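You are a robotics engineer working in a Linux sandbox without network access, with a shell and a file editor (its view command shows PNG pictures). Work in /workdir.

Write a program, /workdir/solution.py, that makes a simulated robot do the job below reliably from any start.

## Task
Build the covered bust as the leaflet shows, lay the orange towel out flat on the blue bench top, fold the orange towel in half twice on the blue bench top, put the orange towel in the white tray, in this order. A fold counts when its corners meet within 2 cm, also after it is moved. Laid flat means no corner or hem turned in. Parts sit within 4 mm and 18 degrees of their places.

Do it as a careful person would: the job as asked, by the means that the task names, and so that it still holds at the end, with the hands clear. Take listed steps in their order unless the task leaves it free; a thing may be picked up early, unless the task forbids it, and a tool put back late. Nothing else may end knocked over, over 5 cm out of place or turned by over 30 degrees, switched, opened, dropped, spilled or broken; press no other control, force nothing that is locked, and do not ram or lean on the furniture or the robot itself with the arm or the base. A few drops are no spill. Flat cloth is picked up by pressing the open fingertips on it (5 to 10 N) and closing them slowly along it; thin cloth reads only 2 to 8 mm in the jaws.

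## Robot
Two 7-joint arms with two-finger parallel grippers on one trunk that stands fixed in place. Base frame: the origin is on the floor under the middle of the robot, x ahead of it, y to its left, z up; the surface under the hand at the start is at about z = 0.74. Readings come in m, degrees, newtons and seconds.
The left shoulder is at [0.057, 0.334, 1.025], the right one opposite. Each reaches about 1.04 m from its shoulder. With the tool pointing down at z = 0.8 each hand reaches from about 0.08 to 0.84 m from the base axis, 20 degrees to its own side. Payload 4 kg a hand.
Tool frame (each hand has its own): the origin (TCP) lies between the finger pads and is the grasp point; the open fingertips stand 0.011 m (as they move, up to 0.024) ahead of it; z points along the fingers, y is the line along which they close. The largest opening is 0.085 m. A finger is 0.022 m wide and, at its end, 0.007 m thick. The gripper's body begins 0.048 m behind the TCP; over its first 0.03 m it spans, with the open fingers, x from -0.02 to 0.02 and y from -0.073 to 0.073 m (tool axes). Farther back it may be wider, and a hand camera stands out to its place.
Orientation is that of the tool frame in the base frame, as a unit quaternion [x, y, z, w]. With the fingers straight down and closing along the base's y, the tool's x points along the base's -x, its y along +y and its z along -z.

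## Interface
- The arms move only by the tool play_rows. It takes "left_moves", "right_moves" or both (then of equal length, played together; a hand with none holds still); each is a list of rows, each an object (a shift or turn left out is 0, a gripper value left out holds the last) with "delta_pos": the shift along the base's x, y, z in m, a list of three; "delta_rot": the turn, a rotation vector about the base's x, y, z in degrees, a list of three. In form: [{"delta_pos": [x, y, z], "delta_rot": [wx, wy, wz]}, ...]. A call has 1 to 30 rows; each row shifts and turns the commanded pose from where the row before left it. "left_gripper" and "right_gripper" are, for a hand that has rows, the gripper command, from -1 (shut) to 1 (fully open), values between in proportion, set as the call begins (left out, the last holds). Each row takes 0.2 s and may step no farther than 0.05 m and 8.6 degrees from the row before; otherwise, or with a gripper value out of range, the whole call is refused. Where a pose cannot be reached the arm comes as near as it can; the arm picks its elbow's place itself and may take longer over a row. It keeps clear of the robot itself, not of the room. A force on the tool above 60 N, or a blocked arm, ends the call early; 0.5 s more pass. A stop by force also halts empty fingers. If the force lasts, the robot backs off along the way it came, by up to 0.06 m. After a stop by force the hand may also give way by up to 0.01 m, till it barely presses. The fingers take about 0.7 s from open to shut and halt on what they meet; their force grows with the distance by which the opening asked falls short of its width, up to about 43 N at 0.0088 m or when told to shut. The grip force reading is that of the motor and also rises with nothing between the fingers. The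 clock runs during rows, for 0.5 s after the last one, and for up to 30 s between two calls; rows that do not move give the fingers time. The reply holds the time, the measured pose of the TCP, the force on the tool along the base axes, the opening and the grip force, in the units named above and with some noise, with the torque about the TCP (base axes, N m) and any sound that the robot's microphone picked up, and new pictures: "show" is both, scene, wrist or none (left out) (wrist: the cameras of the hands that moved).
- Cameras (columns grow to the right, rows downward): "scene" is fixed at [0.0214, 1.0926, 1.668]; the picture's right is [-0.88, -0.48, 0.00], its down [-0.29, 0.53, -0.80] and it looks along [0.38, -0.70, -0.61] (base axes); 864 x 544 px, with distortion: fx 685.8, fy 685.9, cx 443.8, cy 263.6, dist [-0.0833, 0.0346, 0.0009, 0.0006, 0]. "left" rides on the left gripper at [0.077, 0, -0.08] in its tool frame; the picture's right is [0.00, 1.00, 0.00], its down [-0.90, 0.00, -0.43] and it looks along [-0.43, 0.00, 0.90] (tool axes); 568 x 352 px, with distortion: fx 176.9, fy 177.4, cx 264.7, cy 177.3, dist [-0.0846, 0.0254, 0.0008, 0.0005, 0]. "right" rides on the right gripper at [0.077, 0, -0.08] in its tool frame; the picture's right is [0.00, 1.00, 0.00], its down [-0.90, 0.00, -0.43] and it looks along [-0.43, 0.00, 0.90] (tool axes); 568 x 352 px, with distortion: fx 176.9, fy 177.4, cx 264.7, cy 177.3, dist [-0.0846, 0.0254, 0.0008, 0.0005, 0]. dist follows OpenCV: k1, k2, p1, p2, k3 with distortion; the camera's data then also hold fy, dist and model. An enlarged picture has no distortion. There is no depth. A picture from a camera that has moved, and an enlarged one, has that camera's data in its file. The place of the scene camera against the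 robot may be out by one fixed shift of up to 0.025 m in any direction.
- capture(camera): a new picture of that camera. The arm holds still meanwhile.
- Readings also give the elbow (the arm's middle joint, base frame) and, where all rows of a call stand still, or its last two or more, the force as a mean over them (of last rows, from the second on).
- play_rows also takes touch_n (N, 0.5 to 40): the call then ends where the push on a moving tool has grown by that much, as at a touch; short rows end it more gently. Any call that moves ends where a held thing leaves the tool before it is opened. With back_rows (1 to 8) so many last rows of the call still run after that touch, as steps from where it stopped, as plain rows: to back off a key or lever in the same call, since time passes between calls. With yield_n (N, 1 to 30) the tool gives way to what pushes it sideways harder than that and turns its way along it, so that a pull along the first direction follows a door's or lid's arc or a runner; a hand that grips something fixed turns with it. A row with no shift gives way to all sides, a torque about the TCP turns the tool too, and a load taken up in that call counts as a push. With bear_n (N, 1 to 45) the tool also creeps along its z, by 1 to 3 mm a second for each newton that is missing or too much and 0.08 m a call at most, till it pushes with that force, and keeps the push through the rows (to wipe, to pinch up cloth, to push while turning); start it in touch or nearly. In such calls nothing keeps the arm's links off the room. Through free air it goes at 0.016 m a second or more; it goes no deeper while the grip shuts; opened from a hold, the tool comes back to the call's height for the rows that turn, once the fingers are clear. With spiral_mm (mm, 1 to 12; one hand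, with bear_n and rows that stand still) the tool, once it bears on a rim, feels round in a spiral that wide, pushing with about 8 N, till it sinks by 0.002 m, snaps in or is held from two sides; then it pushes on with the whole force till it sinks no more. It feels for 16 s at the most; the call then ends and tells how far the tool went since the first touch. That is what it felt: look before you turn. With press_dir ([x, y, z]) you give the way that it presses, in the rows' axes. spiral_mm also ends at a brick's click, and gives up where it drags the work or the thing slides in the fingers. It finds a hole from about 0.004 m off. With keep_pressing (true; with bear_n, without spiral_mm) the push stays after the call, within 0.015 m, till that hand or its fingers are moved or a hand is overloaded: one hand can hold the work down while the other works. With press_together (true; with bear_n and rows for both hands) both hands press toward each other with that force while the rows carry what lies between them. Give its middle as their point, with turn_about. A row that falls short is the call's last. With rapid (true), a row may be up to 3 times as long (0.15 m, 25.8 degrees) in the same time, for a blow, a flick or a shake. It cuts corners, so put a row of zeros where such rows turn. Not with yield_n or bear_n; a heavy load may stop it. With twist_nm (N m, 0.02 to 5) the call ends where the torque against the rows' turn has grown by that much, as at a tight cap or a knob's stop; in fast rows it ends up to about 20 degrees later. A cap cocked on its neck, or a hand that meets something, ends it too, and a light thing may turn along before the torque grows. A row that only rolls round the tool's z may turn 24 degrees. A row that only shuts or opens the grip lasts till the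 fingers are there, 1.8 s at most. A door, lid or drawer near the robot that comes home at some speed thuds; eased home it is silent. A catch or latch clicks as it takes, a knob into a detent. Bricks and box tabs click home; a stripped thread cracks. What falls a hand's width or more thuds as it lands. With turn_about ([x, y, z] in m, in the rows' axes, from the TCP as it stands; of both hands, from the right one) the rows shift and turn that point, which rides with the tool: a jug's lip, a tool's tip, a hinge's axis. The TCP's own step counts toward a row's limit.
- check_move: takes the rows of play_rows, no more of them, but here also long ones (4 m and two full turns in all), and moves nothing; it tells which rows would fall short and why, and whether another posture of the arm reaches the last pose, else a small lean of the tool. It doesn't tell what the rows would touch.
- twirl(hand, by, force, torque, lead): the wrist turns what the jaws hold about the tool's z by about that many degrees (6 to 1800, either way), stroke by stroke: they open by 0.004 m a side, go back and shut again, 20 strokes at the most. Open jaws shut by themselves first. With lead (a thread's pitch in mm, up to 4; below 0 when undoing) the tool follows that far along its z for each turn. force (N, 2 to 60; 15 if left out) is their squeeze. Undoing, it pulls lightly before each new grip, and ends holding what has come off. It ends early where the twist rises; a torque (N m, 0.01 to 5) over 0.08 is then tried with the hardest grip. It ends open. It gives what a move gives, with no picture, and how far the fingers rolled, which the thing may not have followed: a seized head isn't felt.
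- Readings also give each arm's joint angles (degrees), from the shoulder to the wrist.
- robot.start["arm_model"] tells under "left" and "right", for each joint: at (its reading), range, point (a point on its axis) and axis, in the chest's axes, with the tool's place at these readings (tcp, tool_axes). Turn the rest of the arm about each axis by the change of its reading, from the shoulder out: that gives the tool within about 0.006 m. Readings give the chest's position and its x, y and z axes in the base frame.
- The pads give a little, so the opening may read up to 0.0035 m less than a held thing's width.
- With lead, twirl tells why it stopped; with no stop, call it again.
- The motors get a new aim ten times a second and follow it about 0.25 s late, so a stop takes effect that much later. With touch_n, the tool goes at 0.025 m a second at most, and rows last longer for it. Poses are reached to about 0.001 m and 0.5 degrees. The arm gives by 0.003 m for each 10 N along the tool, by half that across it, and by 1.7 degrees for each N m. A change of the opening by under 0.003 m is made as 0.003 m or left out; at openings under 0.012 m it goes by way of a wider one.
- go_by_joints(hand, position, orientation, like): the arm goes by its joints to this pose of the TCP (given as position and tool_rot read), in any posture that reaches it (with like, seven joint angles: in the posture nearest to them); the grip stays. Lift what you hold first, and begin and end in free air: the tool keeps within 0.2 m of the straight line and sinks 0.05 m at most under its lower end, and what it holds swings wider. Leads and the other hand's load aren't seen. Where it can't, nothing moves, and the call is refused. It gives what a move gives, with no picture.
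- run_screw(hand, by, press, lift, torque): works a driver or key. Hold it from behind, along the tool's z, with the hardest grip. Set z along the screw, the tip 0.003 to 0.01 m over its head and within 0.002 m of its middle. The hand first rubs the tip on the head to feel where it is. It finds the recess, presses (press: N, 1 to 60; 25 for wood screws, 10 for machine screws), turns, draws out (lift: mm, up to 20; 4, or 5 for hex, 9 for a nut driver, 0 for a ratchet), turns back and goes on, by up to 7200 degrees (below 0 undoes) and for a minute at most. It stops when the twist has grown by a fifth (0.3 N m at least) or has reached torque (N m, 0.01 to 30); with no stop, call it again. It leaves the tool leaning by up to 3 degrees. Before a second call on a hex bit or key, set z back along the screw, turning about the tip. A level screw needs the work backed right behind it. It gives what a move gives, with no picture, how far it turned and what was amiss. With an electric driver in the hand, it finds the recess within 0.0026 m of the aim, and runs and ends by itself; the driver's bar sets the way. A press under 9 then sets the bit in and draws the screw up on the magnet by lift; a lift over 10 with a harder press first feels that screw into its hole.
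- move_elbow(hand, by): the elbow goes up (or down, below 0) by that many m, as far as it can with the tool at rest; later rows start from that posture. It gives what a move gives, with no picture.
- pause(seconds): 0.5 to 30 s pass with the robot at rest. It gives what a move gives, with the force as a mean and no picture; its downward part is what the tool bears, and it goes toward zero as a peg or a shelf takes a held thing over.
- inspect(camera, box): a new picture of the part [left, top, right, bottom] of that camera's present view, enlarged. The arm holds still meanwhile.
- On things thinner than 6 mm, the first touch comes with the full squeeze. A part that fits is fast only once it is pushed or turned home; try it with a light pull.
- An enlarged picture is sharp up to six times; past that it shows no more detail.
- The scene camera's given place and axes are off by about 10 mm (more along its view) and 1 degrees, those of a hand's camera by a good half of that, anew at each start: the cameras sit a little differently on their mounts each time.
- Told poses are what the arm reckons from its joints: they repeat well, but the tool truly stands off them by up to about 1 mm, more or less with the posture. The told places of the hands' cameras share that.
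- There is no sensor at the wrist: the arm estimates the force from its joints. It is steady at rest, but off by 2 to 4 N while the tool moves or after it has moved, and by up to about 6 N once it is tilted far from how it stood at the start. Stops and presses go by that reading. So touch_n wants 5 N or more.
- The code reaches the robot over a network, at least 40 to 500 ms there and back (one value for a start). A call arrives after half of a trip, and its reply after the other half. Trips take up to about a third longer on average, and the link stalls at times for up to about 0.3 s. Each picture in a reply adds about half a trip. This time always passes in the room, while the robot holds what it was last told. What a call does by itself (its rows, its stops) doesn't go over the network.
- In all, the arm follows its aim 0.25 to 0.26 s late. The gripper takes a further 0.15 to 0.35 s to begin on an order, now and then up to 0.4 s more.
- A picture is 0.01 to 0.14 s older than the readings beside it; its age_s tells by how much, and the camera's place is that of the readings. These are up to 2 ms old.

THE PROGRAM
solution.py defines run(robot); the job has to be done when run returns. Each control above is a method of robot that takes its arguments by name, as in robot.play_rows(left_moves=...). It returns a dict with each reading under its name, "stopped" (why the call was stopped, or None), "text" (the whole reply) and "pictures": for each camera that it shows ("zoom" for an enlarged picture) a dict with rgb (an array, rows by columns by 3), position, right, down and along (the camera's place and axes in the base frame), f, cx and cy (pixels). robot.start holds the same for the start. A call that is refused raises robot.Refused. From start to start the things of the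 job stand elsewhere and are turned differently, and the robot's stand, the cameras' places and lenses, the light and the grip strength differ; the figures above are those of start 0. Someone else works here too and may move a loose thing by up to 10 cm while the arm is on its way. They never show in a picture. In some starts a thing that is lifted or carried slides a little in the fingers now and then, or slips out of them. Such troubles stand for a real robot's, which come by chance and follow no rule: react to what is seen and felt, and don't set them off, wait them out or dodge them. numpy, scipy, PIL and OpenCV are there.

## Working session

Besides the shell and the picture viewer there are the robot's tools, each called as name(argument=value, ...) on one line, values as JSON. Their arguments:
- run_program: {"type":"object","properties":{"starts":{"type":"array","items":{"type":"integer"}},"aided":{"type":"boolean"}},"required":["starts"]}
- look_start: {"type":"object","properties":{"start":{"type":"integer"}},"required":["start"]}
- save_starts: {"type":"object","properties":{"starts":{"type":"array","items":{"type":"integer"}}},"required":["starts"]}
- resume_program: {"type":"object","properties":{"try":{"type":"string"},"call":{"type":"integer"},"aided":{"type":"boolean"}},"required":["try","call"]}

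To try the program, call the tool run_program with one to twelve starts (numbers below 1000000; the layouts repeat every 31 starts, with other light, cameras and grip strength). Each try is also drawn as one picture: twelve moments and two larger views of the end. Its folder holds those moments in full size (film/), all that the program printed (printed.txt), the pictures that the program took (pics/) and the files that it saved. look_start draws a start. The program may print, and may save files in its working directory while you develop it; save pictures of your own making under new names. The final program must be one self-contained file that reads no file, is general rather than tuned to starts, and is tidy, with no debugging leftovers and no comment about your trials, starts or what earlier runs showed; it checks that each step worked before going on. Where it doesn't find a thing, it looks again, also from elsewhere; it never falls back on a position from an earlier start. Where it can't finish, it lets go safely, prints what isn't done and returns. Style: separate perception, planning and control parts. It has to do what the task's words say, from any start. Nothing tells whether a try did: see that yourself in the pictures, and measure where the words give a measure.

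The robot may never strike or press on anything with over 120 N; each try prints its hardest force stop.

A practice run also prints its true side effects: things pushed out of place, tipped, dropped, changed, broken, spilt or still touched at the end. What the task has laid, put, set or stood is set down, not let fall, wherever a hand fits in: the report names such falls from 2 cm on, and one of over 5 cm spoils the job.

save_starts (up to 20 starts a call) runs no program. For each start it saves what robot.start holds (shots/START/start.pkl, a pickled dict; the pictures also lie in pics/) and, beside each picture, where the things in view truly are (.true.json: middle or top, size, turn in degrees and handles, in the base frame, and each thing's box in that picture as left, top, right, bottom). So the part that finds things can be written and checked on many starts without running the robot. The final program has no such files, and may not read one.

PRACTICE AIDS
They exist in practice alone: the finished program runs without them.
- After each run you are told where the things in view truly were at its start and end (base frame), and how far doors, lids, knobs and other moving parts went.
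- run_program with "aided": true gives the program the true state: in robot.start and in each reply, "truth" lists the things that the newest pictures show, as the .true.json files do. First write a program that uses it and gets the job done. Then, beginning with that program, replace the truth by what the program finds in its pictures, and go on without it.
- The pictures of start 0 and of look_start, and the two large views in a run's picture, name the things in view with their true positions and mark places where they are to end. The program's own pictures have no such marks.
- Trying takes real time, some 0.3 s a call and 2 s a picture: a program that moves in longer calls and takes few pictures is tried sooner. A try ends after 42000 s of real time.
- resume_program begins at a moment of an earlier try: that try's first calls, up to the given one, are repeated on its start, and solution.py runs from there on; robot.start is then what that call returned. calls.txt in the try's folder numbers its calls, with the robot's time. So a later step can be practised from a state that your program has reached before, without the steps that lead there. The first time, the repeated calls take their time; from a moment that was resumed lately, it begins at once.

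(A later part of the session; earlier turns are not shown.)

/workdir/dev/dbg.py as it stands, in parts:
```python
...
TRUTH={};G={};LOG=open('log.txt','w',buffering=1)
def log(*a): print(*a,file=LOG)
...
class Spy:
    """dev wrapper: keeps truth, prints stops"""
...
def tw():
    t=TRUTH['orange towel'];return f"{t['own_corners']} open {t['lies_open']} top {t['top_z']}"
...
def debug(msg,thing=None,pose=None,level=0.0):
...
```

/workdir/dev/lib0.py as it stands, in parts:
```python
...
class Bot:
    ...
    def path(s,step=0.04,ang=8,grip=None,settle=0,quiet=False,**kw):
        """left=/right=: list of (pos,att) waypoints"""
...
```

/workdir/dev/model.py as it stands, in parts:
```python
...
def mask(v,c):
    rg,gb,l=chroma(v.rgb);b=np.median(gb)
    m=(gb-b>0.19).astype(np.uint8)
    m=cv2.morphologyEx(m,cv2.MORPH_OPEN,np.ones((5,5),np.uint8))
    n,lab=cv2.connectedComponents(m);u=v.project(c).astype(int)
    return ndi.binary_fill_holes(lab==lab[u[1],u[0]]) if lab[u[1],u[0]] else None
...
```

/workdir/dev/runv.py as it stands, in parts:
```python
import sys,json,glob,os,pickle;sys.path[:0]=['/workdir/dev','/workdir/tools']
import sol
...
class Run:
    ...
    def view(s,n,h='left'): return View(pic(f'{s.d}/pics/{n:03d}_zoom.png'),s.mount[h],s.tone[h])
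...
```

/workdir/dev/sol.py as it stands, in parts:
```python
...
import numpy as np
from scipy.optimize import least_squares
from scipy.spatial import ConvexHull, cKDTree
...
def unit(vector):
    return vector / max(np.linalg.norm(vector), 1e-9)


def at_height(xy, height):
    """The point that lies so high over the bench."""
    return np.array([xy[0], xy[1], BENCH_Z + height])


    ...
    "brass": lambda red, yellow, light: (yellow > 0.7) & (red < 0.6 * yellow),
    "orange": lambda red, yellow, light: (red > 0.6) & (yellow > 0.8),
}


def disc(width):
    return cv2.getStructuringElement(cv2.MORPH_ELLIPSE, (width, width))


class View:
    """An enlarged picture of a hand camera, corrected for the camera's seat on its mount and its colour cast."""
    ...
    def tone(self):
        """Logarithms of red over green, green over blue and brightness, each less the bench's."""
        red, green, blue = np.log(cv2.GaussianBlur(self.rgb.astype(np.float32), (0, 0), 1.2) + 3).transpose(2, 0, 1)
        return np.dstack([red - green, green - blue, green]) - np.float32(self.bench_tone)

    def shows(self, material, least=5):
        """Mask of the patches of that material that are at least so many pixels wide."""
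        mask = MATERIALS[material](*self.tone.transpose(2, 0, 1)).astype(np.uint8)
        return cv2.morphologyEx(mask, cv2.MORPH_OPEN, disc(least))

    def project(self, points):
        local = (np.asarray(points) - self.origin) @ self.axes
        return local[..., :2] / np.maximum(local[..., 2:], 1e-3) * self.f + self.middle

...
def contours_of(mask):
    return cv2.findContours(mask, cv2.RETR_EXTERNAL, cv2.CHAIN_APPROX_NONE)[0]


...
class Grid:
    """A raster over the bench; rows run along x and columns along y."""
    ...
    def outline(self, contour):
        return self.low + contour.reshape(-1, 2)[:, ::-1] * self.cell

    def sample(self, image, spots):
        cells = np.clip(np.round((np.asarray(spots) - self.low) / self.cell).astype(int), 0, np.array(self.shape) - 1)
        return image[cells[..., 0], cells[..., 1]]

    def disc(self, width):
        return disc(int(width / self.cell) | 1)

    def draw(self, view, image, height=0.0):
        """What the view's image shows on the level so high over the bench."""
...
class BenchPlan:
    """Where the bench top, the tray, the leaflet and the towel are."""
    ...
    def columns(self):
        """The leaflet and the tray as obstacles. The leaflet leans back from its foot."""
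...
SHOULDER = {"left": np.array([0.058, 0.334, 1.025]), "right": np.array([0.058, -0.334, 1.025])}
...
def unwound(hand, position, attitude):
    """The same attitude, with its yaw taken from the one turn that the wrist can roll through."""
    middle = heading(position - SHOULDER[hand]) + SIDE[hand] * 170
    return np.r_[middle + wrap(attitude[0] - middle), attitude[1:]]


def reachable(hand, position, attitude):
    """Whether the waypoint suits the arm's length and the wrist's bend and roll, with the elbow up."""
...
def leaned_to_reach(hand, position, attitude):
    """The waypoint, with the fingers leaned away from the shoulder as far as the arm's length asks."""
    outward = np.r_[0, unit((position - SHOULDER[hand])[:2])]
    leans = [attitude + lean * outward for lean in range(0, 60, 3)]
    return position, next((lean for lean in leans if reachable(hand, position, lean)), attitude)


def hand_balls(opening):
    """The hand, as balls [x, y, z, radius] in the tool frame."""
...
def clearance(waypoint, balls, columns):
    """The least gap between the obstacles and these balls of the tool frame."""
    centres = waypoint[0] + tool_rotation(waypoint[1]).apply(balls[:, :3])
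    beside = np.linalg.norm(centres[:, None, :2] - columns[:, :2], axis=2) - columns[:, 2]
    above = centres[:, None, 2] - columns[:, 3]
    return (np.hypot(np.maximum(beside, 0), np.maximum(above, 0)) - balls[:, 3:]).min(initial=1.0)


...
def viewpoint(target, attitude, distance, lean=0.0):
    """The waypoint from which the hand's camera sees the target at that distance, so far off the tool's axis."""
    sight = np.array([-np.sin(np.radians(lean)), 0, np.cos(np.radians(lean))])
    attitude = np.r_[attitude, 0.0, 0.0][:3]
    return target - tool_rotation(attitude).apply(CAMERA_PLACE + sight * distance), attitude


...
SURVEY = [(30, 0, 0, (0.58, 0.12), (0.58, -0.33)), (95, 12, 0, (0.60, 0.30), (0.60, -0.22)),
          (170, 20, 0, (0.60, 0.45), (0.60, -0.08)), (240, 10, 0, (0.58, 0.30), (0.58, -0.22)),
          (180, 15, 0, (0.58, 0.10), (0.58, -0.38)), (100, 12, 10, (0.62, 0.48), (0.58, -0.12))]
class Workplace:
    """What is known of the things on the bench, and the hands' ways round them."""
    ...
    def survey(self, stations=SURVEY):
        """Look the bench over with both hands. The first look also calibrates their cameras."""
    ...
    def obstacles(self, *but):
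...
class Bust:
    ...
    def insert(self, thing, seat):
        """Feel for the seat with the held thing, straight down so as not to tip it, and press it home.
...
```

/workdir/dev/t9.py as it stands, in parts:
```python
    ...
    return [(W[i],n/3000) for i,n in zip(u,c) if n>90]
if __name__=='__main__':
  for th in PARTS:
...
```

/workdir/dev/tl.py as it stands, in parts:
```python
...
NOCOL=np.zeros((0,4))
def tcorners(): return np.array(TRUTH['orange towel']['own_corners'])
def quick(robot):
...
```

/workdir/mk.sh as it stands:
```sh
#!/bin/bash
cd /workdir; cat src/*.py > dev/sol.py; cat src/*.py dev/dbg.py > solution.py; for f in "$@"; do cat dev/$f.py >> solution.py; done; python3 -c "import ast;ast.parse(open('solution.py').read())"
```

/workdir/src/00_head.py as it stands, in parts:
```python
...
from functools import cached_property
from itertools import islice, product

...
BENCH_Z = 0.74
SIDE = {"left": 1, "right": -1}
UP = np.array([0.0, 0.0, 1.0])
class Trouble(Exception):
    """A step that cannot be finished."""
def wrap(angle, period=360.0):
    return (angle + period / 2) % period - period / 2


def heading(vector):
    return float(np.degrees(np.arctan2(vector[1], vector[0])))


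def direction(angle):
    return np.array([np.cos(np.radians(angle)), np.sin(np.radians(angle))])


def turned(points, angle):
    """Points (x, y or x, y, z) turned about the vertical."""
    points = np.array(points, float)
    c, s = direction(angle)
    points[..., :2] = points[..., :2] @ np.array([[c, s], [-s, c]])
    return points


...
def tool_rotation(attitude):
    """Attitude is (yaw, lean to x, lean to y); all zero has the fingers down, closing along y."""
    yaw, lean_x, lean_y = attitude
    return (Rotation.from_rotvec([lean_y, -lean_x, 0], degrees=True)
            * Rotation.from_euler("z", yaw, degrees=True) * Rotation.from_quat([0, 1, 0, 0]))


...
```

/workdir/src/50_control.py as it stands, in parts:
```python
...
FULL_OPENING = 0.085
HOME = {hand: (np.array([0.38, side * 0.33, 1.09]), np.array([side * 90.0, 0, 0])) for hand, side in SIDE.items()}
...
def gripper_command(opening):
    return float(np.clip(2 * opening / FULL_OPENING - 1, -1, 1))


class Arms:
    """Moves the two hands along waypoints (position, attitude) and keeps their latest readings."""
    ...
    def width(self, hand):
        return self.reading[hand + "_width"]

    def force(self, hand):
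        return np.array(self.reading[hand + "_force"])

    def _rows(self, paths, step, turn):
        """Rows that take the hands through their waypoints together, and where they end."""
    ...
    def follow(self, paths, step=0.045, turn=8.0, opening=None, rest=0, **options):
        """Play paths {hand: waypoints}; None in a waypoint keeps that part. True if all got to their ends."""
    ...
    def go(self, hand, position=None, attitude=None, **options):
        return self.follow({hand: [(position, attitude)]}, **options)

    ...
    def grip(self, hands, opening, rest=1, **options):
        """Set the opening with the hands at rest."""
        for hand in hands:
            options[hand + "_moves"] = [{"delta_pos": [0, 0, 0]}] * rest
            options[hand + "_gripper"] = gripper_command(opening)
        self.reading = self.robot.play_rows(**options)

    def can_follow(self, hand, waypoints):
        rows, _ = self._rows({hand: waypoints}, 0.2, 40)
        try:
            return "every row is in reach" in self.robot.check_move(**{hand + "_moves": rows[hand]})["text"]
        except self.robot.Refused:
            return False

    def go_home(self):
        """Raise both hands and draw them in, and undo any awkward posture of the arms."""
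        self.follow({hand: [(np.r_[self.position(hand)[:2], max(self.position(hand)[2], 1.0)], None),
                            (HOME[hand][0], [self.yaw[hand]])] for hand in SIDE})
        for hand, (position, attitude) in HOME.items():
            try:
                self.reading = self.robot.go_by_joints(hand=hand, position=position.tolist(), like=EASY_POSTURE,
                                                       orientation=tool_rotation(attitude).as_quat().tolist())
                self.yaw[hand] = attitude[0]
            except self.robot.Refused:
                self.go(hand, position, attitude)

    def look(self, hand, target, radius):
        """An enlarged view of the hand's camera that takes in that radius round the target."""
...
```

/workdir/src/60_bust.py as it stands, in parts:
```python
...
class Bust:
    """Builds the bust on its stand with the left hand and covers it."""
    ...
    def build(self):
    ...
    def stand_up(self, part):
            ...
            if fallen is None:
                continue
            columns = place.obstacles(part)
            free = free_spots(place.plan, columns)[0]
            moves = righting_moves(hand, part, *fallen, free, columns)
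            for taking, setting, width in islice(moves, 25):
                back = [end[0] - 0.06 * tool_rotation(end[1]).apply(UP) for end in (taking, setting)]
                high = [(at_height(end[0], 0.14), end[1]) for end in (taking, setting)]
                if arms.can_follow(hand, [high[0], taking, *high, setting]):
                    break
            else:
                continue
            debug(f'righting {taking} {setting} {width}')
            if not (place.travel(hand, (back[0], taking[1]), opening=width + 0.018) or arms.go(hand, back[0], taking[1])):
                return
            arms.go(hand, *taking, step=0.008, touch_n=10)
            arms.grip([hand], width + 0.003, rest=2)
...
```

View /workdir/view/a.png

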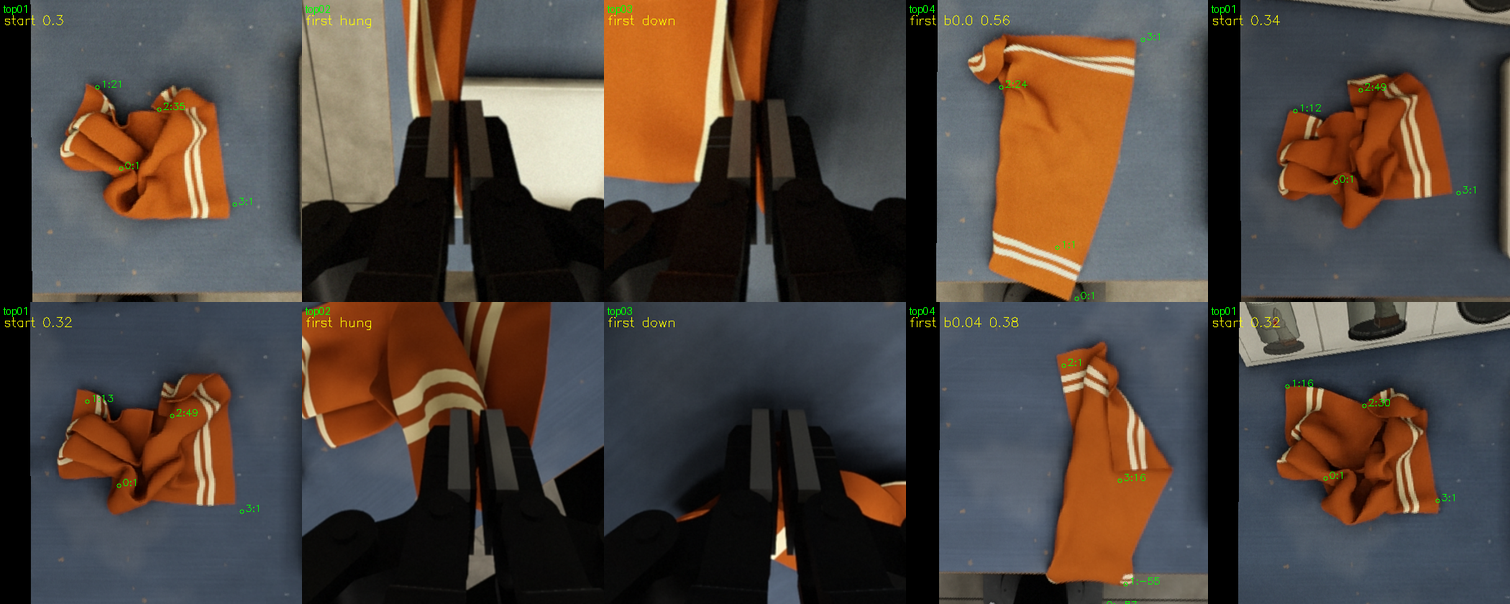

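```bash
cd /workdir && python3 - <<'EOF'
import re
p='src/10_camera.py';s=open(p).read()
s=s.replace('''    "orange": lambda red, yellow, light: (red > 0.6) & (yellow > 0.8),
''','''    "orange": lambda red, yellow, light: (red > 0.6) & (yellow > 0.8),
    "cloth": lambda red, yellow, light: (red > 0.48) & (yellow > 0.4),
    "stripe": lambda red, yellow, light: (red <= 0.48) & (yellow > 0.2),
''')
open(p,'w').write(s)
EOF
cat > src/30_cloth.py <<'EOF'
# ======================================================================================
# Perception: the towel
# ======================================================================================

TOWEL_SIDE = 0.30
# hems: the directions of the two edges that leave the tip; striped: which of them has the stripes beside it;
# score: how much it looks like one of the towel's own corners rather than the end of a fold
Corner = namedtuple("Corner", "tip hems striped score")


class Cloth:
    """The towel's outline and stripes, as a view from above shows them."""

    def __init__(self, view, near, height=0.002):
        self.grid = grid = Grid(near[:2] - 0.35, near[:2] + 0.35, 0.001)
        orange, stripes = (grid.draw(view, view.shows(material, 2), height) for material in ("cloth", "stripe"))
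        orange = cv2.morphologyEx(orange, cv2.MORPH_OPEN, grid.disc(0.004))
        self.stripes = stripes & cv2.morphologyEx(orange, cv2.MORPH_CLOSE, grid.disc(0.022))
        patches = contours_of(cv2.medianBlur(cv2.morphologyEx(orange | self.stripes, cv2.MORPH_CLOSE, disc(5)), 3))
        patch = max(patches, key=cv2.contourArea, default=np.zeros((1, 1, 2), np.int32))
        self.mask = cv2.fillPoly(np.zeros_like(orange), [patch], 1)
        self.outline = grid.outline(patch)
        self.area = self.mask.sum() * grid.cell ** 2
        self.middle = grid.spots(self.mask).mean(axis=0)
        in_sight = cv2.erode(grid.draw(view, np.ones(view.rgb.shape[:2], np.uint8), height), disc(9), borderValue=0)
        self.whole = bool(grid.sample(in_sight, self.outline).all())

    def edge(self, index, way, start, end):
        """The outline's points between those distances from one of its points, going that way round."""
        points = self.outline[(index + way * np.arange(int(2 * end / self.grid.cell))) % len(self.outline)]
        far = np.maximum.accumulate(np.linalg.norm(points - points[0], axis=1))
        return points[(far >= min(start, far[-1])) & (far <= end)]

    @cached_property
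    def corners(self):
        """The points of the outline, the likest to one of the towel's own corners first."""
        ahead, behind = (np.roll(self.outline, steps, axis=0) for steps in (-18, 18))
        bulge = np.linalg.norm((ahead + behind) / 2 - self.outline, axis=1) * self.grid.sample(self.mask, (ahead + behind) / 2)
        peaks = np.nonzero((bulge > 0.007) & (bulge == maximum_filter1d(bulge, 31, mode="wrap")))[0]
        peaks = peaks[np.diff(peaks, prepend=-9) > 8]
        return sorted(map(self.corner_at, peaks), key=lambda corner: -corner.score)

    def corner_at(self, index):
        tip = self.outline[index]
        edges = [self.edge(index, way, 0.005, 0.028) for way in (1, -1)]
        hems = np.array([unit(edge[len(edge) // 2:].mean(axis=0) - edge[:len(edge) // 2 + 1].mean(axis=0)) for edge in edges])
        bend = np.degrees(np.arccos(np.clip(hems[0] @ hems[1], -1, 1)))
        blunt = 0.0
        if 30 < bend < 150:
            reach = np.linalg.solve(np.c_[hems[0], -hems[1]], edges[1].mean(axis=0) - edges[0].mean(axis=0))[0]
            blunt = np.linalg.norm(edges[0].mean(axis=0) + reach * hems[0] - tip)

        def striped(along, inside):
            spots = np.array(list(product(np.linspace(*along, 12), np.linspace(*inside, 12))))
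            return [self.grid.sample(self.stripes, tip + spots @ order).mean() for order in (hems, hems[::-1])]

        crossing = striped((0.022, 0.05), (0.004, 0.022))
        score = (np.exp(-((bend - 90) / 28) ** 2 - (blunt / 0.007) ** 2) * min(max(crossing) / 0.35 + 0.05, 1)
                 * (1 - min(crossing)) ** 2 * (1 - striped((0.002, 0.018), (0.002, 0.018))[0]) ** 4)
        return Corner(tip, hems, int(np.argmin(crossing)), float(score))

    def quadrilateral(self):
        """The four corners in which the outline's straightened sides meet, and how far the outline is off them."""
        corners = cv2.boxPoints(cv2.minAreaRect(self.outline.astype(np.float32))).astype(float)
        for _ in range(3):
            gaps = np.array([distance_to_segment(self.outline, a, b) for a, b in zip(corners, np.roll(corners, -1, axis=0))])
            sides = [self.outline[gaps.argmin(axis=0) == side].astype(np.float32) for side in range(4)]
            if min(map(len, sides)) < 20:
                return corners, np.inf
            lines = [cv2.fitLine(side, cv2.DIST_L1, 0, 1e-4, 1e-4).reshape(2, 2) for side in sides]
            corners = np.array([a[1] + a[0] * np.linalg.lstsq(np.c_[a[0], -b[0]], b[1] - a[1], rcond=None)[0][0]
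                                for a, b in zip(lines[-1:] + lines[:-1], lines)])
        return corners, max(gaps.min(axis=0).max(), cKDTree(self.outline).query(corners)[0].max())

    def lies_flat(self):
        corners, misfit = self.quadrilateral()
        sides = np.linalg.norm(corners - np.roll(corners, 1, axis=0), axis=1)
        return misfit < 0.009 and np.abs(sides - TOWEL_SIDE).max() < 0.014 and self.area > 0.95 * TOWEL_SIDE ** 2

    def still_at(self, view, spot):
        """Whether a later view shows the towel round that spot as this one did."""
        spots = spot + np.array(list(product(np.linspace(-0.035, 0.035, 15), repeat=2)))
        shown = {material: self.grid.sample(self.grid.draw(view, view.shows(material), 0.004), spots) > 0
                 for material in ("cloth", "bench")}
        inside = self.grid.sample(self.mask, spots) > 0
        changed = (shown["cloth"] & ~inside) | (shown["bench"] & (view.tone[..., 2].size > 0) & inside)
        return changed.mean() < 0.2


def distance_to_segment(points, start, end):
    shares = np.clip((points - start) @ (end - start) / max((end - start) @ (end - start), 1e-12), 0, 1)
    return np.linalg.norm(points - start - shares[:, None] * (end - start), axis=1)


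EOF
sed -i 's/^from scipy.optimize import least_squares/from scipy.ndimage import maximum_filter1d\nfrom scipy.optimize import least_squares/' src/00_head.py
cat > dev/cv.py <<'EOF'
"""offline: corner detector on saved top views. usage: cv.py cols scale pkl..."""
import sys,pickle;sys.path.insert(0,'/workdir/dev')
from sol import *
def render(C,v,T,tag,half=0.24):
    c=(C.outline.min(0)+C.outline.max(0))/2;g=Grid(c-half,c+half,0.001)
    im=np.ascontiguousarray(g.draw(v,v.rgb,0.002)[::-1,::-1]);px=lambda k:(int((c[1]+half-k[1])*1000),int((c[0]+half-k[0])*1000))
    for i,k in enumerate(T['own_corners']): cv2.circle(im,px(k),4,(0,255,0),1)
    for k in C.corners:
        if k.score>0.08:
            for j in(0,1): cv2.line(im,px(k.tip),px(k.tip+0.03*k.hems[j]),(255,255,255) if j==k.striped else(0,255,255),1)
            cv2.putText(im,f'{k.score:.2f}',px(k.tip),0,0.6,(255,255,0),2)
    cv2.putText(im,f"{tag} {T['lies_open']} {C.area/.09:.2f} {'' if C.whole else 'CUT'} {'FLAT' if C.lies_flat() else ''}",(5,20),0,0.6,(255,255,0),1)
    return im
def load(f):
    d=pickle.load(open(f,'rb'));v=View(d[0],d[3] if len(d)>3 else np.zeros(6),d[1]);return Cloth(v,np.array(d[2]['centre'])),v,d[2]
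if __name__=='__main__':
    ims=[render(*load(f),f.split('/')[-2][4:].replace('start','s')+f[-6:-4].rjust(3)) for f in sys.argv[3:]];n=int(sys.argv[1])
    ims+=[ims[0]*0]*(-len(ims)%n);im=np.vstack([np.hstack(ims[i:i+n]) for i in range(0,len(ims),n)])
    cv2.imwrite('/workdir/view/a.png',cv2.resize(im,None,fx=float(sys.argv[2]),fy=float(sys.argv[2]),interpolation=cv2.INTER_AREA)[...,::-1])
EOF
./mk.sh && python3 dev/cv.py 3 0.8 runs/021*/top*.pkl
```

```text
(no output)
```

View /workdir/view/a.png

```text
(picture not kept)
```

```bash
cd /workdir && cat > /tmp/x.py <<'EOF'
import sys;sys.path.insert(0,'/workdir/dev')
from cv import *
np.set_printoptions(precision=2,suppress=True)
ims=[]
for f in ['runs/021_start0/top01.pkl','runs/021_start0/top04.pkl','runs/021_start5/top01.pkl']:
    C,v,T=load(f);k=np.array(T['own_corners'][3][:2])
    c=min(C.corners,key=lambda c:np.linalg.norm(c.tip-k));print(c.tip-k,c.hems.ravel(),c.score)
    i,j=((c.tip-C.grid.low)/.001).astype(int);a=np.dstack([C.mask*120,C.stripes*255,C.mask*0])[i-70:i+70,j-70:j+70][::-1,::-1]
    ims.append(np.vstack([cv2.resize(x,None,fx=2,fy=2,interpolation=0) for x in(a,C.grid.draw(v,v.rgb[...,::-1].copy(),.002)[i-70:i+70,j-70:j+70][::-1,::-1])]))
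    u=v.project(at_height(c.tip+c.hems.sum(0)*.01,0)).astype(int);print(v.tone[u[1],u[0]])
cv2.imwrite('view/a.png',np.hstack(ims))
EOF
python3 /tmp/x.py
```

```text
[-0.02  0.01] [0.99 0.11 0.38 0.93] 0.03403891629443106
[ 0.79  1.3  -0.16]
[-0.02  0.01] [0.61 0.79 0.13 0.99] 1.4361677034674629e-09
[ 0.69  1.26 -0.05]
[-0.01 -0.  ] [0.96 0.28 0.07 1.  ] 0.2292513288885555
[ 0.96  1.28 -0.28]
```

View /workdir/view/a.png

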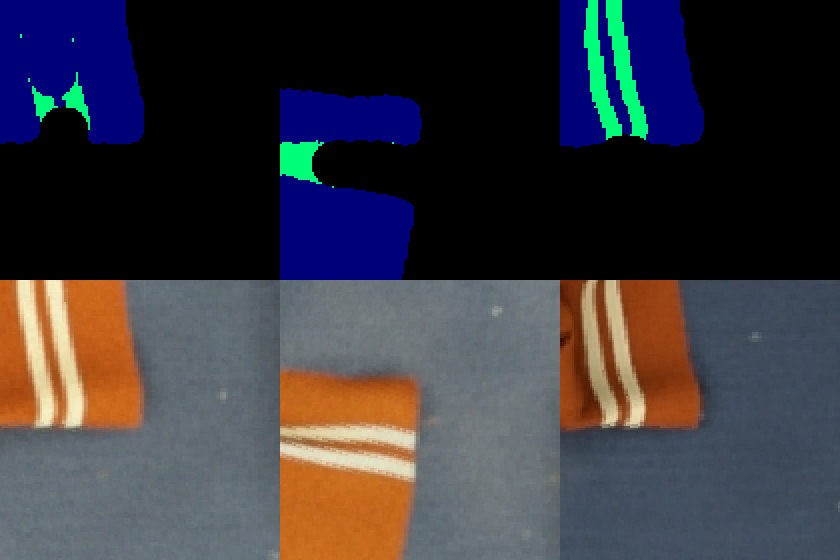

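```bash
cd /workdir && python3 - <<'EOF'
p='src/10_camera.py';s=open(p).read()
s=s.replace('(red > 0.48) & (yellow > 0.4)','(red > 0.43) & (yellow > 0.42)').replace('(red <= 0.48) & (yellow > 0.2),','(red <= 0.43) & (yellow > 0.2) & (light > 0.1),')
open(p,'w').write(s)
p='src/30_cloth.py';s=open(p).read()
a=s.index("        orange, stripes = (grid");b=s.index("        self.outline = grid.outline(patch)")
s=s[:a]+'''        orange, stripes = (grid.draw(view, view.shows(material, 1), height) for material in ("cloth", "stripe"))
        body = cv2.morphologyEx(orange, cv2.MORPH_OPEN, grid.disc(0.008))
        near_body = cv2.dilate(cv2.morphologyEx(body, cv2.MORPH_CLOSE, grid.disc(0.045)), grid.disc(0.01))
        patches = contours_of(cv2.medianBlur(cv2.morphologyEx((orange | stripes) & near_body, cv2.MORPH_CLOSE, disc(5)), 3))
        patch = max(patches, key=cv2.contourArea, default=np.zeros((1, 1, 2), np.int32))
        self.mask = cv2.fillPoly(np.zeros_like(orange), [patch], 1)
        self.stripes = self.mask & stripes
'''+s[b:]
s=s.replace("self.edge(index, way, 0.005, 0.028)","self.edge(index, way, 0.004, 0.026)").replace("((bend - 90) / 28)","((bend - 90) / 35)").replace("(blunt / 0.007)","(blunt / 0.008)")
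a=s.index("        shown = {material");b=s.index("        return changed.mean()")
s=s[:a]+'''        orange, bare = (self.grid.sample(self.grid.draw(view, mask, 0.004), spots)
                        for mask in (view.shows("cloth"), view.shows("bench") & (view.tone[..., 2] > -0.6)))
        changed = np.where(self.grid.sample(self.mask, spots), bare, orange)
'''+s[b:]
open(p,'w').write(s)
EOF
./mk.sh && python3 dev/cv.py 6 0.5 runs/021*/top*.pkl
```

```text
(no output)
```

View /workdir/view/a.png

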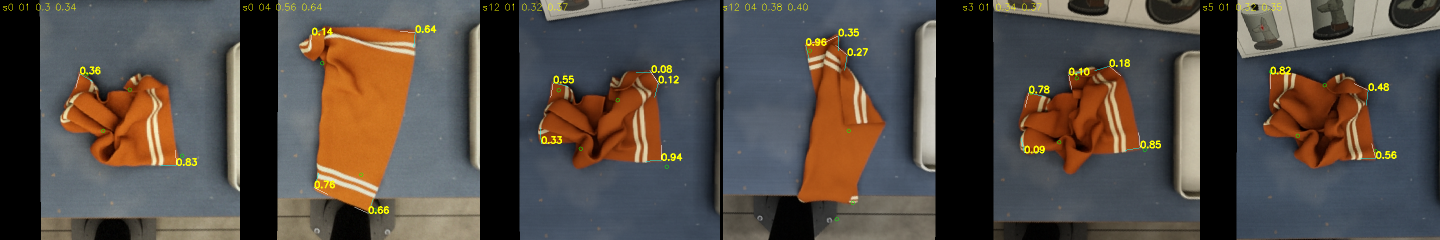

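```bash
cd /workdir && cat > src/45_cloth_plan.py <<'EOF'
# ======================================================================================
# Planning: pinches of the towel and the paths that lay it
# ======================================================================================

PINCH_OPENING = 0.038
PINCH_DEPTH = 0.035
PINCH_INSET = 0.013
SHUT_FINGERTIP = 0.0238
# spot: where the fingers meet, which is where the inner one comes down; inward: from the edge into the cloth
Pinch = namedtuple("Pinch", "spot inward")
# front: the x of the bench's front edge; middle: the y about which the towel is laid
Site = namedtuple("Site", "front middle")


def find_site(plan, columns):
    """The strip of the bench, from its front edge on, that has room for the open towel and suits both arms best."""
    spots = plan.grid.spots(plan.top)
    front = spots[np.abs(spots[:, 1]) < 0.1, 0].min()
    beside = columns[columns[:, 0] - columns[:, 2] < front + TOWEL_SIDE]
    middles = np.arange(-0.3, 0.2, 0.005)
    gaps = np.abs(middles[:, None] - beside[:, 1]) - beside[:, 2] - TOWEL_SIDE / 2 - 0.3 * (beside[:, 3] - BENCH_Z)
    return Site(front, middles[np.argmax(np.minimum(gaps.min(axis=1, initial=1.0), 0.04) - 0.1 * np.abs(middles))])


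def fingertips_at(spot, attitude, height=0.0):
    """The waypoint that puts the lowest edge of the fingertips at that spot and height."""
    along = tool_rotation(attitude).apply(UP)
    return at_height(spot, height + 0.011 * np.linalg.norm(along[:2])) - along * SHUT_FINGERTIP, attitude


def raised(waypoint, by):
    return waypoint[0] + by * UP, waypoint[1]


def hand_over(hand, spot, height, yaw, lean=(0.0, 0.0)):
    """The waypoint with the fingertips there, leaned further if the arm's length asks for it."""
    attitude = leaned_to_reach(hand, *fingertips_at(spot, np.r_[yaw, lean], height))[1]
    return fingertips_at(spot, attitude, height)


def pinch_waypoints(hand, pinch, columns):
    """The ways (cost, waypoint) in which the hand can make the pinch with both fingertips level."""
    for turn, pitch in product((90, -90), range(-40, 41, 8)):
        yaw = heading(pinch.inward) + turn
        waypoint = fingertips_at(pinch.spot, unwound(hand, at_height(pinch.spot, 0), np.r_[yaw, pitch * direction(yaw)]))
        start = waypoint[0] - np.r_[pinch.inward, 0] * PINCH_OPENING / 2, waypoint[1]
        if (reachable(hand, *start) and reachable(hand, *raised(start, 0.05))
                and min(clearance(end, hand_balls(PINCH_OPENING), columns) for end in (start, waypoint)) > 0.003):
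            yield abs(pitch) / 8, waypoint


def corner_pinch(corner, hem=None):
    """A pinch across the corner's tip, or else square to that one of its hems."""
    if hem is None:
        inward = unit(corner.hems.sum(axis=0))
        return Pinch(corner.tip + (PINCH_DEPTH + 0.008) * inward, inward)
    along, other = corner.hems[hem], corner.hems[1 - hem]
    inward = unit(other - (other @ along) * along)
    return Pinch(corner.tip + PINCH_INSET * along + PINCH_DEPTH * other, inward)


def on_the_bench(pinch, site):
    return min(pinch.spot[0], pinch.spot[0] - PINCH_OPENING * pinch.inward[0]) > site.front + 0.002


def hem_pinches(cloth):
    """Pairs of pinches at what may be the two ends of one hem, each with its odds; the likeliest first."""
    pairs = []
    for one, two in combinations(cloth.corners, 2):
        length, line = np.linalg.norm(two.tip - one.tip), unit(two.tip - one.tip)
        hems = np.argmax(one.hems @ line), np.argmin(two.hems @ line)
        askew = np.degrees(np.arccos(np.clip([one.hems[hems[0]] @ line, -two.hems[hems[1]] @ line], -1, 1)))
        odds = np.sqrt(one.score * two.score) * np.exp(-(askew @ askew) / 50 ** 2)
        odds *= np.interp(length, [0.15, 0.2, 0.27, 0.305, 0.33], [0, 0.5, 1, 1, 0])
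        odds *= 1 if (hems[0] == one.striped) == (hems[1] == two.striped) else 0.1
        odds *= 1 if hems[0] != hems[1] else 0.5
        pairs.append((odds, [corner_pinch(one, hems[0]), corner_pinch(two, hems[1])]))
    return sorted(pairs, key=lambda pair: -pair[0])


def gap_between(waypoints):
    """The least gap between the two hands."""
    balls = hand_balls(PINCH_OPENING)
    left, right = (position + tool_rotation(attitude).apply(balls[:, :3]) for position, attitude in waypoints)
    return (np.linalg.norm(left[:, None] - right, axis=2) - balls[:, 3] - balls[:, 3:]).min()


def hoisting_paths(holds, site):
    """Paths that take two pinches {hand: (pinch, waypoint)} up and side by side, with the pads facing the robot."""
    left, right = (holds[hand][0].spot for hand in SIDE)
    span, swing = np.linalg.norm(left - right), wrap(90 - heading(left - right))
    start, end = (left + right) / 2, np.array([site.front + 0.1, site.middle])
    paths = {hand: [] for hand in SIDE}
    for (hand, side), share in product(SIDE.items(), np.linspace(0, 1, 5)):
        pinch, (_, attitude) = holds[hand]
        turn = swing + wrap(-heading(pinch.inward) - swing, 180)
        spot = start + share * (end - start) + side * span / 2 * direction(90 - (1 - share) * swing)
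        paths[hand].append(hand_over(hand, spot, 0.08 + 0.26 * share, attitude[0] + share * turn, (1 - share) * attitude[1:]))
    return paths


def two_hand_holds(pinches, columns, paths_from):
    """Holds {hand: (pinch, waypoint)} of two pinches and the paths on from them, the handiest first."""
    options = []
    for order in (pinches, pinches[::-1]):
        crossing = abs(wrap(heading(order[0].spot - order[1].spot) - 90))
        for ways in product(*(pinch_waypoints(hand, pinch, columns) for hand, pinch in zip(SIDE, order))):
            gap = gap_between([waypoint for _, waypoint in ways])
            if crossing < 115 and gap > 0.012:
                holds = {hand: (pinch, waypoint) for hand, pinch, (_, waypoint) in zip(SIDE, order, ways)}
                options.append((sum(cost for cost, _ in ways) + crossing / 30 - 50 * min(gap, 0.06), holds))
    for _, holds in sorted(options, key=lambda option: option[0]):
        paths = paths_from(holds)
        if (all(reachable(hand, *waypoint) for hand in SIDE for waypoint in paths[hand])
                and min(map(gap_between, zip(*paths.values()))) > 0.012):
            yield holds, paths


def laying_paths(site, span, yaws, backward):
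    """Paths that lay a hanging sheet: drawn up over the bench's front edge, or else let down from the far side."""
    course = ([(0.34, 0.32), (0.335, 0.275), (0.28, 0.235), (0.16, 0.12), (0.075, 0.03), (0.052, 0.004)] if backward
              else [(-0.05, 0.33), (-0.05, 0.09), (0.03, 0.04), (0.16, 0.03), (0.26, 0.02), (0.295, 0.004)])
    return {hand: [hand_over(hand, (site.front + ahead, site.middle + side * span / 2), height, yaws[hand])
                   for ahead, height in course] for hand, side in SIDE.items()}


def trailing_path(hand, start, cloth, site):
    """The path that hangs the towel from one pinch and then lays it across the bench toward the hand's own side."""
    yaw, x = SIDE[hand] * 180, site.front + 0.125
    end = site.middle + (0.27 if hand == "left" else -0.16)
    above = [(cloth.middle + start[0][:2]) / 2, cloth.middle + 0.5 * ([x, site.middle] - cloth.middle)]
    return [raised(start, 0.06), hand_over(hand, above[0], 0.2, (2 * start[1][0] + yaw) / 3),
            hand_over(hand, above[1], 0.4, (start[1][0] + 2 * yaw) / 3),
            *(hand_over(hand, (x, end - SIDE[hand] * back), height, yaw)
              for back, height in ((0.43, 0.42), (0.42, 0.37), (0.34, 0.3), (0.2, 0.16), (0.07, 0.03), (0, 0.004)))]


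def one_hand_holds(cloth, site, columns):
    """Holds (hand, pinch, waypoint) by which to hang the towel, those at its own corners first."""
    pinches = [(corner.score, corner_pinch(corner)) for corner in cloth.corners]
    for point in cloth.outline[::40]:
        inward = unit(cloth.middle - point)
        pinches.append((np.linalg.norm(cloth.middle - point) - 0.3, Pinch(point + PINCH_DEPTH * inward, inward)))
    options = []
    for (score, pinch), hand in product(pinches, SIDE):
        for cost, waypoint in pinch_waypoints(hand, pinch, columns) if on_the_bench(pinch, site) else ():
            trails = SIDE[hand] * turned(pinch.inward, SIDE[hand] * 180 - waypoint[1][0])[1] < 0
            options.append((cost - 10 * score - 2 * trails, hand, pinch, waypoint))
    return [option[1:] for option in sorted(options, key=lambda option: option[0])]


EOF
sed -i 's/^from itertools import islice, product/from itertools import combinations, islice, product/' src/00_head.py
python3 - <<'EOF'
p='/workdir/src/50_control.py';s=open(p).read()
a=s.index("    def can_follow");b=s.index("    def go_home")
s=s[:a]+'''    def pinch(self, inwards, opening):
        """Press the open fingertips down and gather the cloth; of each hand {hand: inward}, only the outer finger moves."""
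        pressing, steps = {"bear_n": 7, "press_dir": [0, 0, -1]}, 4
        self.grip(inwards, opening, rest=5, **pressing)
        for step in range(1, steps + 1):
            orders = {hand + "_gripper": gripper_command(opening * (1 - step / steps)) for hand in inwards}
            for hand, inward in inwards.items():
                orders[hand + "_moves"] = [{"delta_pos": [*(inward * opening / 2 / steps).tolist(), 0]}, {"delta_pos": [0, 0, 0]}]
            self.reading = self.robot.play_rows(**orders, **pressing)

    def tension(self):
        """Twice the pull of what the hands hold between them."""
        return (self.force("right") - self.force("left")) @ unit(self.position("left") - self.position("right"))

    def can_follow(self, paths):
        rows, _ = self._rows(paths, 0.2, 40)
        try:
            text = self.robot.check_move(**{hand + "_moves": rows[hand] for hand in paths})["text"]
        except self.robot.Refused:
            return False
        return "short" not in text

'''+s[b:]
open(p,'w').write(s)
p='/workdir/src/60_bust.py';s=open(p).read()
s=s.replace("arms.can_follow(hand, [high[0], taking, *high, setting])","arms.can_follow({hand: [high[0], taking, *high, setting]})")
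open(p,'w').write(s)
EOF
cat > src/70_towel.py <<'EOF'
# ======================================================================================
# Job: the towel
# ======================================================================================


class Towel:
    """Lays the towel out flat, folds it twice and puts it in the tray."""

    def __init__(self, place):
        self.place, self.arms = place, place.arms
        self.site = find_site(place.plan, place.obstacles())
        self.near = np.array([self.site.front + 0.2, self.site.middle])
        debug(f'site {self.site}')

    def see(self):
        """The towel from above, with the other hand out of the way."""
        arms = self.arms
        for distance in (0.45, 0.45, 0.55, 0.45):
            hand, target = "left" if self.near[1] > 0 else "right", at_height(self.near, 0)
            outward = unit((target - SHOULDER[hand])[:2])
            goals = [viewpoint(target, np.r_[SIDE[hand] * 180, [10, 0] + lean * outward], distance, 10) for lean in range(0, 45, 5)]
            goal = {**HOME, hand: next((goal for goal in goals if reachable(hand, *goal)), goals[-1])}
            arms.follow({each: [leaned_to_reach(each, np.r_[arms.position(each)[:2], max(arms.position(each)[2], 1.0)],
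                                                arms.attitude(each)), goal[each]] for each in SIDE}, opening=FULL_OPENING, rest=1)
            view = arms.look(hand, target, 0.45 * distance)
            cloth = Cloth(view, self.near)
            debug_view(view, cloth)
            if cloth.area > 0.006:
                self.near = (cloth.outline.min(axis=0) + cloth.outline.max(axis=0)) / 2
                if cloth.whole:
                    return cloth
            else:
                self.place.survey(SURVEY[:3])
                if self.place.plan.towel.any():
                    self.near = np.median(self.place.plan.grid.spots(self.place.plan.towel), axis=0)
        if cloth.area <= 0.006:
            raise Trouble("the towel was not found")
        return cloth

    def holding(self, hands):
        return all(self.arms.width(hand) > 0.0008 for hand in hands)

    @staticmethod
    def approach(holds):
        """Paths from high above down to where the open fingers are about to touch."""
        paths = {}
        for hand, (pinch, (position, attitude)) in holds.items():
            start = position - np.r_[pinch.inward, 0] * PINCH_OPENING / 2, attitude
            paths[hand] = [leaned_to_reach(hand, *raised(start, by)) for by in (0.24, 0.11, 0.04, 0.007)]
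        return paths

    def take(self, cloth, holds):
        """Pinch the towel. False, with the hands clear again, if it has been moved or was not caught."""
        arms, paths = self.arms, self.approach(holds)
        if not arms.follow({hand: path[:2] for hand, path in paths.items()}, opening=PINCH_OPENING, rest=1):
            debug('hover short')
            arms.go_home()
            return False
        hand, (pinch, _) = next(iter(holds.items()))
        if not cloth.still_at(arms.look(hand, at_height(pinch.spot, 0), 0.06), pinch.spot):
            debug('towel moved')
            return False
        if arms.follow({hand: path[2:] for hand, path in paths.items()}, step=0.014):
            arms.pinch({hand: pinch.inward for hand, (pinch, _) in holds.items()}, PINCH_OPENING)
            debug(f'pinched {[(hand, holds[hand][1][1], arms.width(hand), 1000 * (arms.position(hand) - holds[hand][1][0])) for hand in holds]}')
            if all(arms.width(hand) > 0.0014 for hand in holds):
                return True
        self.let_go(dict.fromkeys(holds, np.zeros(2)))
        return False

    def let_go(self, outwards, stroke=0.0):
        """Open the hands {hand: outward} so that the inner fingers stay, stroke on outward and rise."""
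        arms, opening = self.arms, 0.03
        shifts = {hand: np.r_[outward, 0] for hand, outward in outwards.items()}
        arms.follow({hand: [(arms.position(hand) + shift * opening / 2, None)] for hand, shift in shifts.items()},
                    step=0.008, opening=opening, rest=1)
        arms.follow({hand: [(arms.position(hand) + shift * stroke + by * UP, None) for by in (0.001, 0.06)]
                     for hand, shift in shifts.items()}, step=0.012)

    def put_back(self, hands):
        """Let down whatever the hands still hold, over the middle of the site."""
        arms = self.arms
        holders = [hand for hand in hands if self.holding([hand])]
        debug(f'put back {holders}')
        if len(holders) == 1:
            self.trail(holders[0], Cloth.__new__(Cloth))

    def trail(self, hand, middle):
        """Hang the towel from the hand and lay it across the bench. The other hand goes out of the way first."""
        arms = self.arms
        for other in SIDE.keys() - {hand}:
            arms.follow({other: [raised(arms.waypoint(other), 0.03), HOME[other]]}, opening=FULL_OPENING)
        path = trailing_path(hand, arms.waypoint(hand), middle, self.site)
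        done = arms.follow({hand: path}, step=0.022, turn=6)
        debug(f'trailed {hand} {done} {arms.width(hand)}')
        self.near = arms.position(hand)[:2] - [0, SIDE[hand] * 0.2] if done else self.near
        self.let_go({hand: np.array([0, SIDE[hand]])})

    def stretch(self):
        """Draw the hands apart until the cloth between them is taut. Returns the span just short of that."""
        arms, step = self.arms, 0.008
        arms.grip(SIDE, 0, rest=3)
        slack, pulls = arms.tension(), []
        while self.holding(SIDE):
            span = np.linalg.norm(arms.position("left") - arms.position("right"))
            if span > 1.08 * TOWEL_SIDE or arms.tension() - slack > 5:
                debug(f'stretched {span:.3f} {np.array(pulls)} {[arms.width(hand) for hand in SIDE]}')
                return span - step
            arms.follow({hand: [(arms.position(hand) + [0, side * step / 2, 0], None)] for hand, side in SIDE.items()}, rest=2)
            pulls.append(arms.tension() - slack)
        return np.inf

    def lay_by_hem(self, cloth, pinches):
        """Take the towel at both ends of a hem and lay it. False if the arms cannot do that."""
        arms, site = self.arms, self.site
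        options = two_hand_holds(pinches, self.place.obstacles(), lambda holds: hoisting_paths(holds, site))
        for holds, paths in islice(options, 20):
            if arms.can_follow({hand: path[::3] + paths[hand] for hand, path in self.approach(holds).items()}):
                break
        else:
            return False
        if not self.take(cloth, holds):
            return True
        span = self.stretch() if arms.follow(paths, step=0.025, turn=6) else np.inf
        if span < TOWEL_SIDE:
            pinch, (_, attitude) = holds["left"]
            flips = turned(pinch.inward, arms.yaw["left"] - attitude[0])[0] > 0
            backward = flips and span > 0.25 and VARIANT
            done = arms.follow(laying_paths(site, span, arms.yaw, backward), step=0.022)
            debug(f'laid flips {flips} backward {backward} {done}')
            if done:
                self.let_go(dict.fromkeys(SIDE, np.array([-1 if backward else 1, 0])), 0.03 if flips and not backward else 0)
                self.near = np.array([site.front + 0.17, site.middle])
                return True
        holder = max(SIDE, key=arms.width)
        if self.holding([holder]):
            self.trail(holder, arms.position(holder)[:2])
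        return True

    def spread(self):
        """Lay the towel out flat: by a hem where both its corners show, else by one corner so that they come to show."""
        for _ in range(TRIES):
            cloth = self.see()
            if cloth.lies_flat():
                return cloth
            pairs = [(odds, pinches) for odds, pinches in hem_pinches(cloth)
                     if odds > 0.3 and all(on_the_bench(pinch, self.site) for pinch in pinches)]
            pairs.sort(key=lambda pair: -pair[0] * (0.6 + abs(unit(pair[1][0].spot - pair[1][1].spot)[1])))
            debug(f'pairs {[(round(float(odds), 2), 1000 * p[0].spot, 1000 * p[1].spot) for odds, p in pairs]}')
            if any(self.lay_by_hem(cloth, pinches) for _, pinches in pairs):
                continue
            for hand, pinch, waypoint in one_hand_holds(cloth, self.site, self.place.obstacles())[:12]:
                holds = {hand: (pinch, waypoint)}
                if self.arms.can_follow({hand: self.approach(holds)[hand]}):
                    if self.take(cloth, holds):
                        self.trail(hand, cloth.middle)
                    break
        raise Trouble("the towel could not be laid out flat")


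EOF
python3 - <<'EOF'
p='/workdir/src/70_towel.py';s=open(p).read()
a=s.index("    def put_back");b=s.index("    def trail")
s=s[:a]+s[b:]
s=s.replace('''        arms, paths = self.arms, self.approach(holds)
''','''        arms, paths = self.arms, self.approach(holds)
        for idle in SIDE.keys() - holds.keys():
            arms.go(idle, *HOME[idle])
''').replace('''        for other in SIDE.keys() - {hand}:
            arms.follow({other: [raised(arms.waypoint(other), 0.03), HOME[other]]}, opening=FULL_OPENING)
''','''        for idle in SIDE.keys() - {hand}:
            arms.follow({idle: [raised(arms.waypoint(idle), 0.01), HOME[idle]]}, opening=FULL_OPENING)
''')
open(p,'w').write(s)
p='/workdir/src/45_cloth_plan.py';s=open(p).read()
s=s.replace("def trailing_path(hand, start, cloth, site)","def trailing_path(hand, start, middle, site)").replace("above = [(cloth.middle + start[0][:2]) / 2, cloth.middle + 0.5 * ([x, site.middle] - cloth.middle)]","above = [(middle + start[0][:2]) / 2, (middle + [x, site.middle]) / 2]")
open(p,'w').write(s)
EOF
cat >> dev/dbg.py <<'EOF'
_v=[0]
def debug_view(view,cloth):
    _v[0]+=1;pickle.dump((view.picture,view.bench_tone,TRUTH['orange towel'],G['arms'].mount['left' if G['arms'].position('left')@[0,1,0]<0.3 else 'right']),open(f'top{_v[0]:02d}.pkl','wb'))
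    q,m=cloth.quadrilateral()
    log(f"#{G['spy'].n} t{G['spy'].last['time_s']:.0f} VIEW{_v[0]} {tw()} area {cloth.area/.09:.2f} whole {cloth.whole} misfit {m*1000:.0f} sides {np.linalg.norm(q-np.roll(q,1,0),axis=1)*1000}")
def setup(robot,bust=True):
    """survey and bust, or the state that an earlier try saved"""
    import os
    S=Spy(robot);A=G['arms']=Arms(S);P=Workplace(A)
    if robot.start['time_s']>1:
        d=pickle.load(open('/workdir/dev/state.pkl','rb'));A.mount,A.bench_tone=d['mount'],d['tone'];P.plan=BenchPlan.__new__(BenchPlan);P.plan.__dict__=d['plan'];P.plan.grid=Grid((0.15, -0.95), (1.25, 0.95), 0.005)
        P.poses=dict(zip(P.poses,d['poses']));P.built=list(Bust.order);return S,A,P
    P.survey()
    if bust: Bust(P).build()
    pickle.dump(dict(mount=A.mount,tone=A.bench_tone,plan={k:v for k,v in P.plan.__dict__.items() if k not in('views','grid')},poses=list(P.poses.values())),open('state.pkl','wb'))
    log(f'#{S.n} BUST DONE');return S,A,P
EOF
cat > dev/d1.py <<'EOF'
TRIES=6
def run(robot):
    global VARIANT
    VARIANT=int(abs(robot.start['left_position'][0])*1e4)%2
    S,A,P=setup(robot);A.go_home();T=Towel(P)
    try: T.spread();log('FLAT')
    except Trouble as e: log(e);T.see()
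EOF
./mk.sh d1
```

```text
(no output)
```

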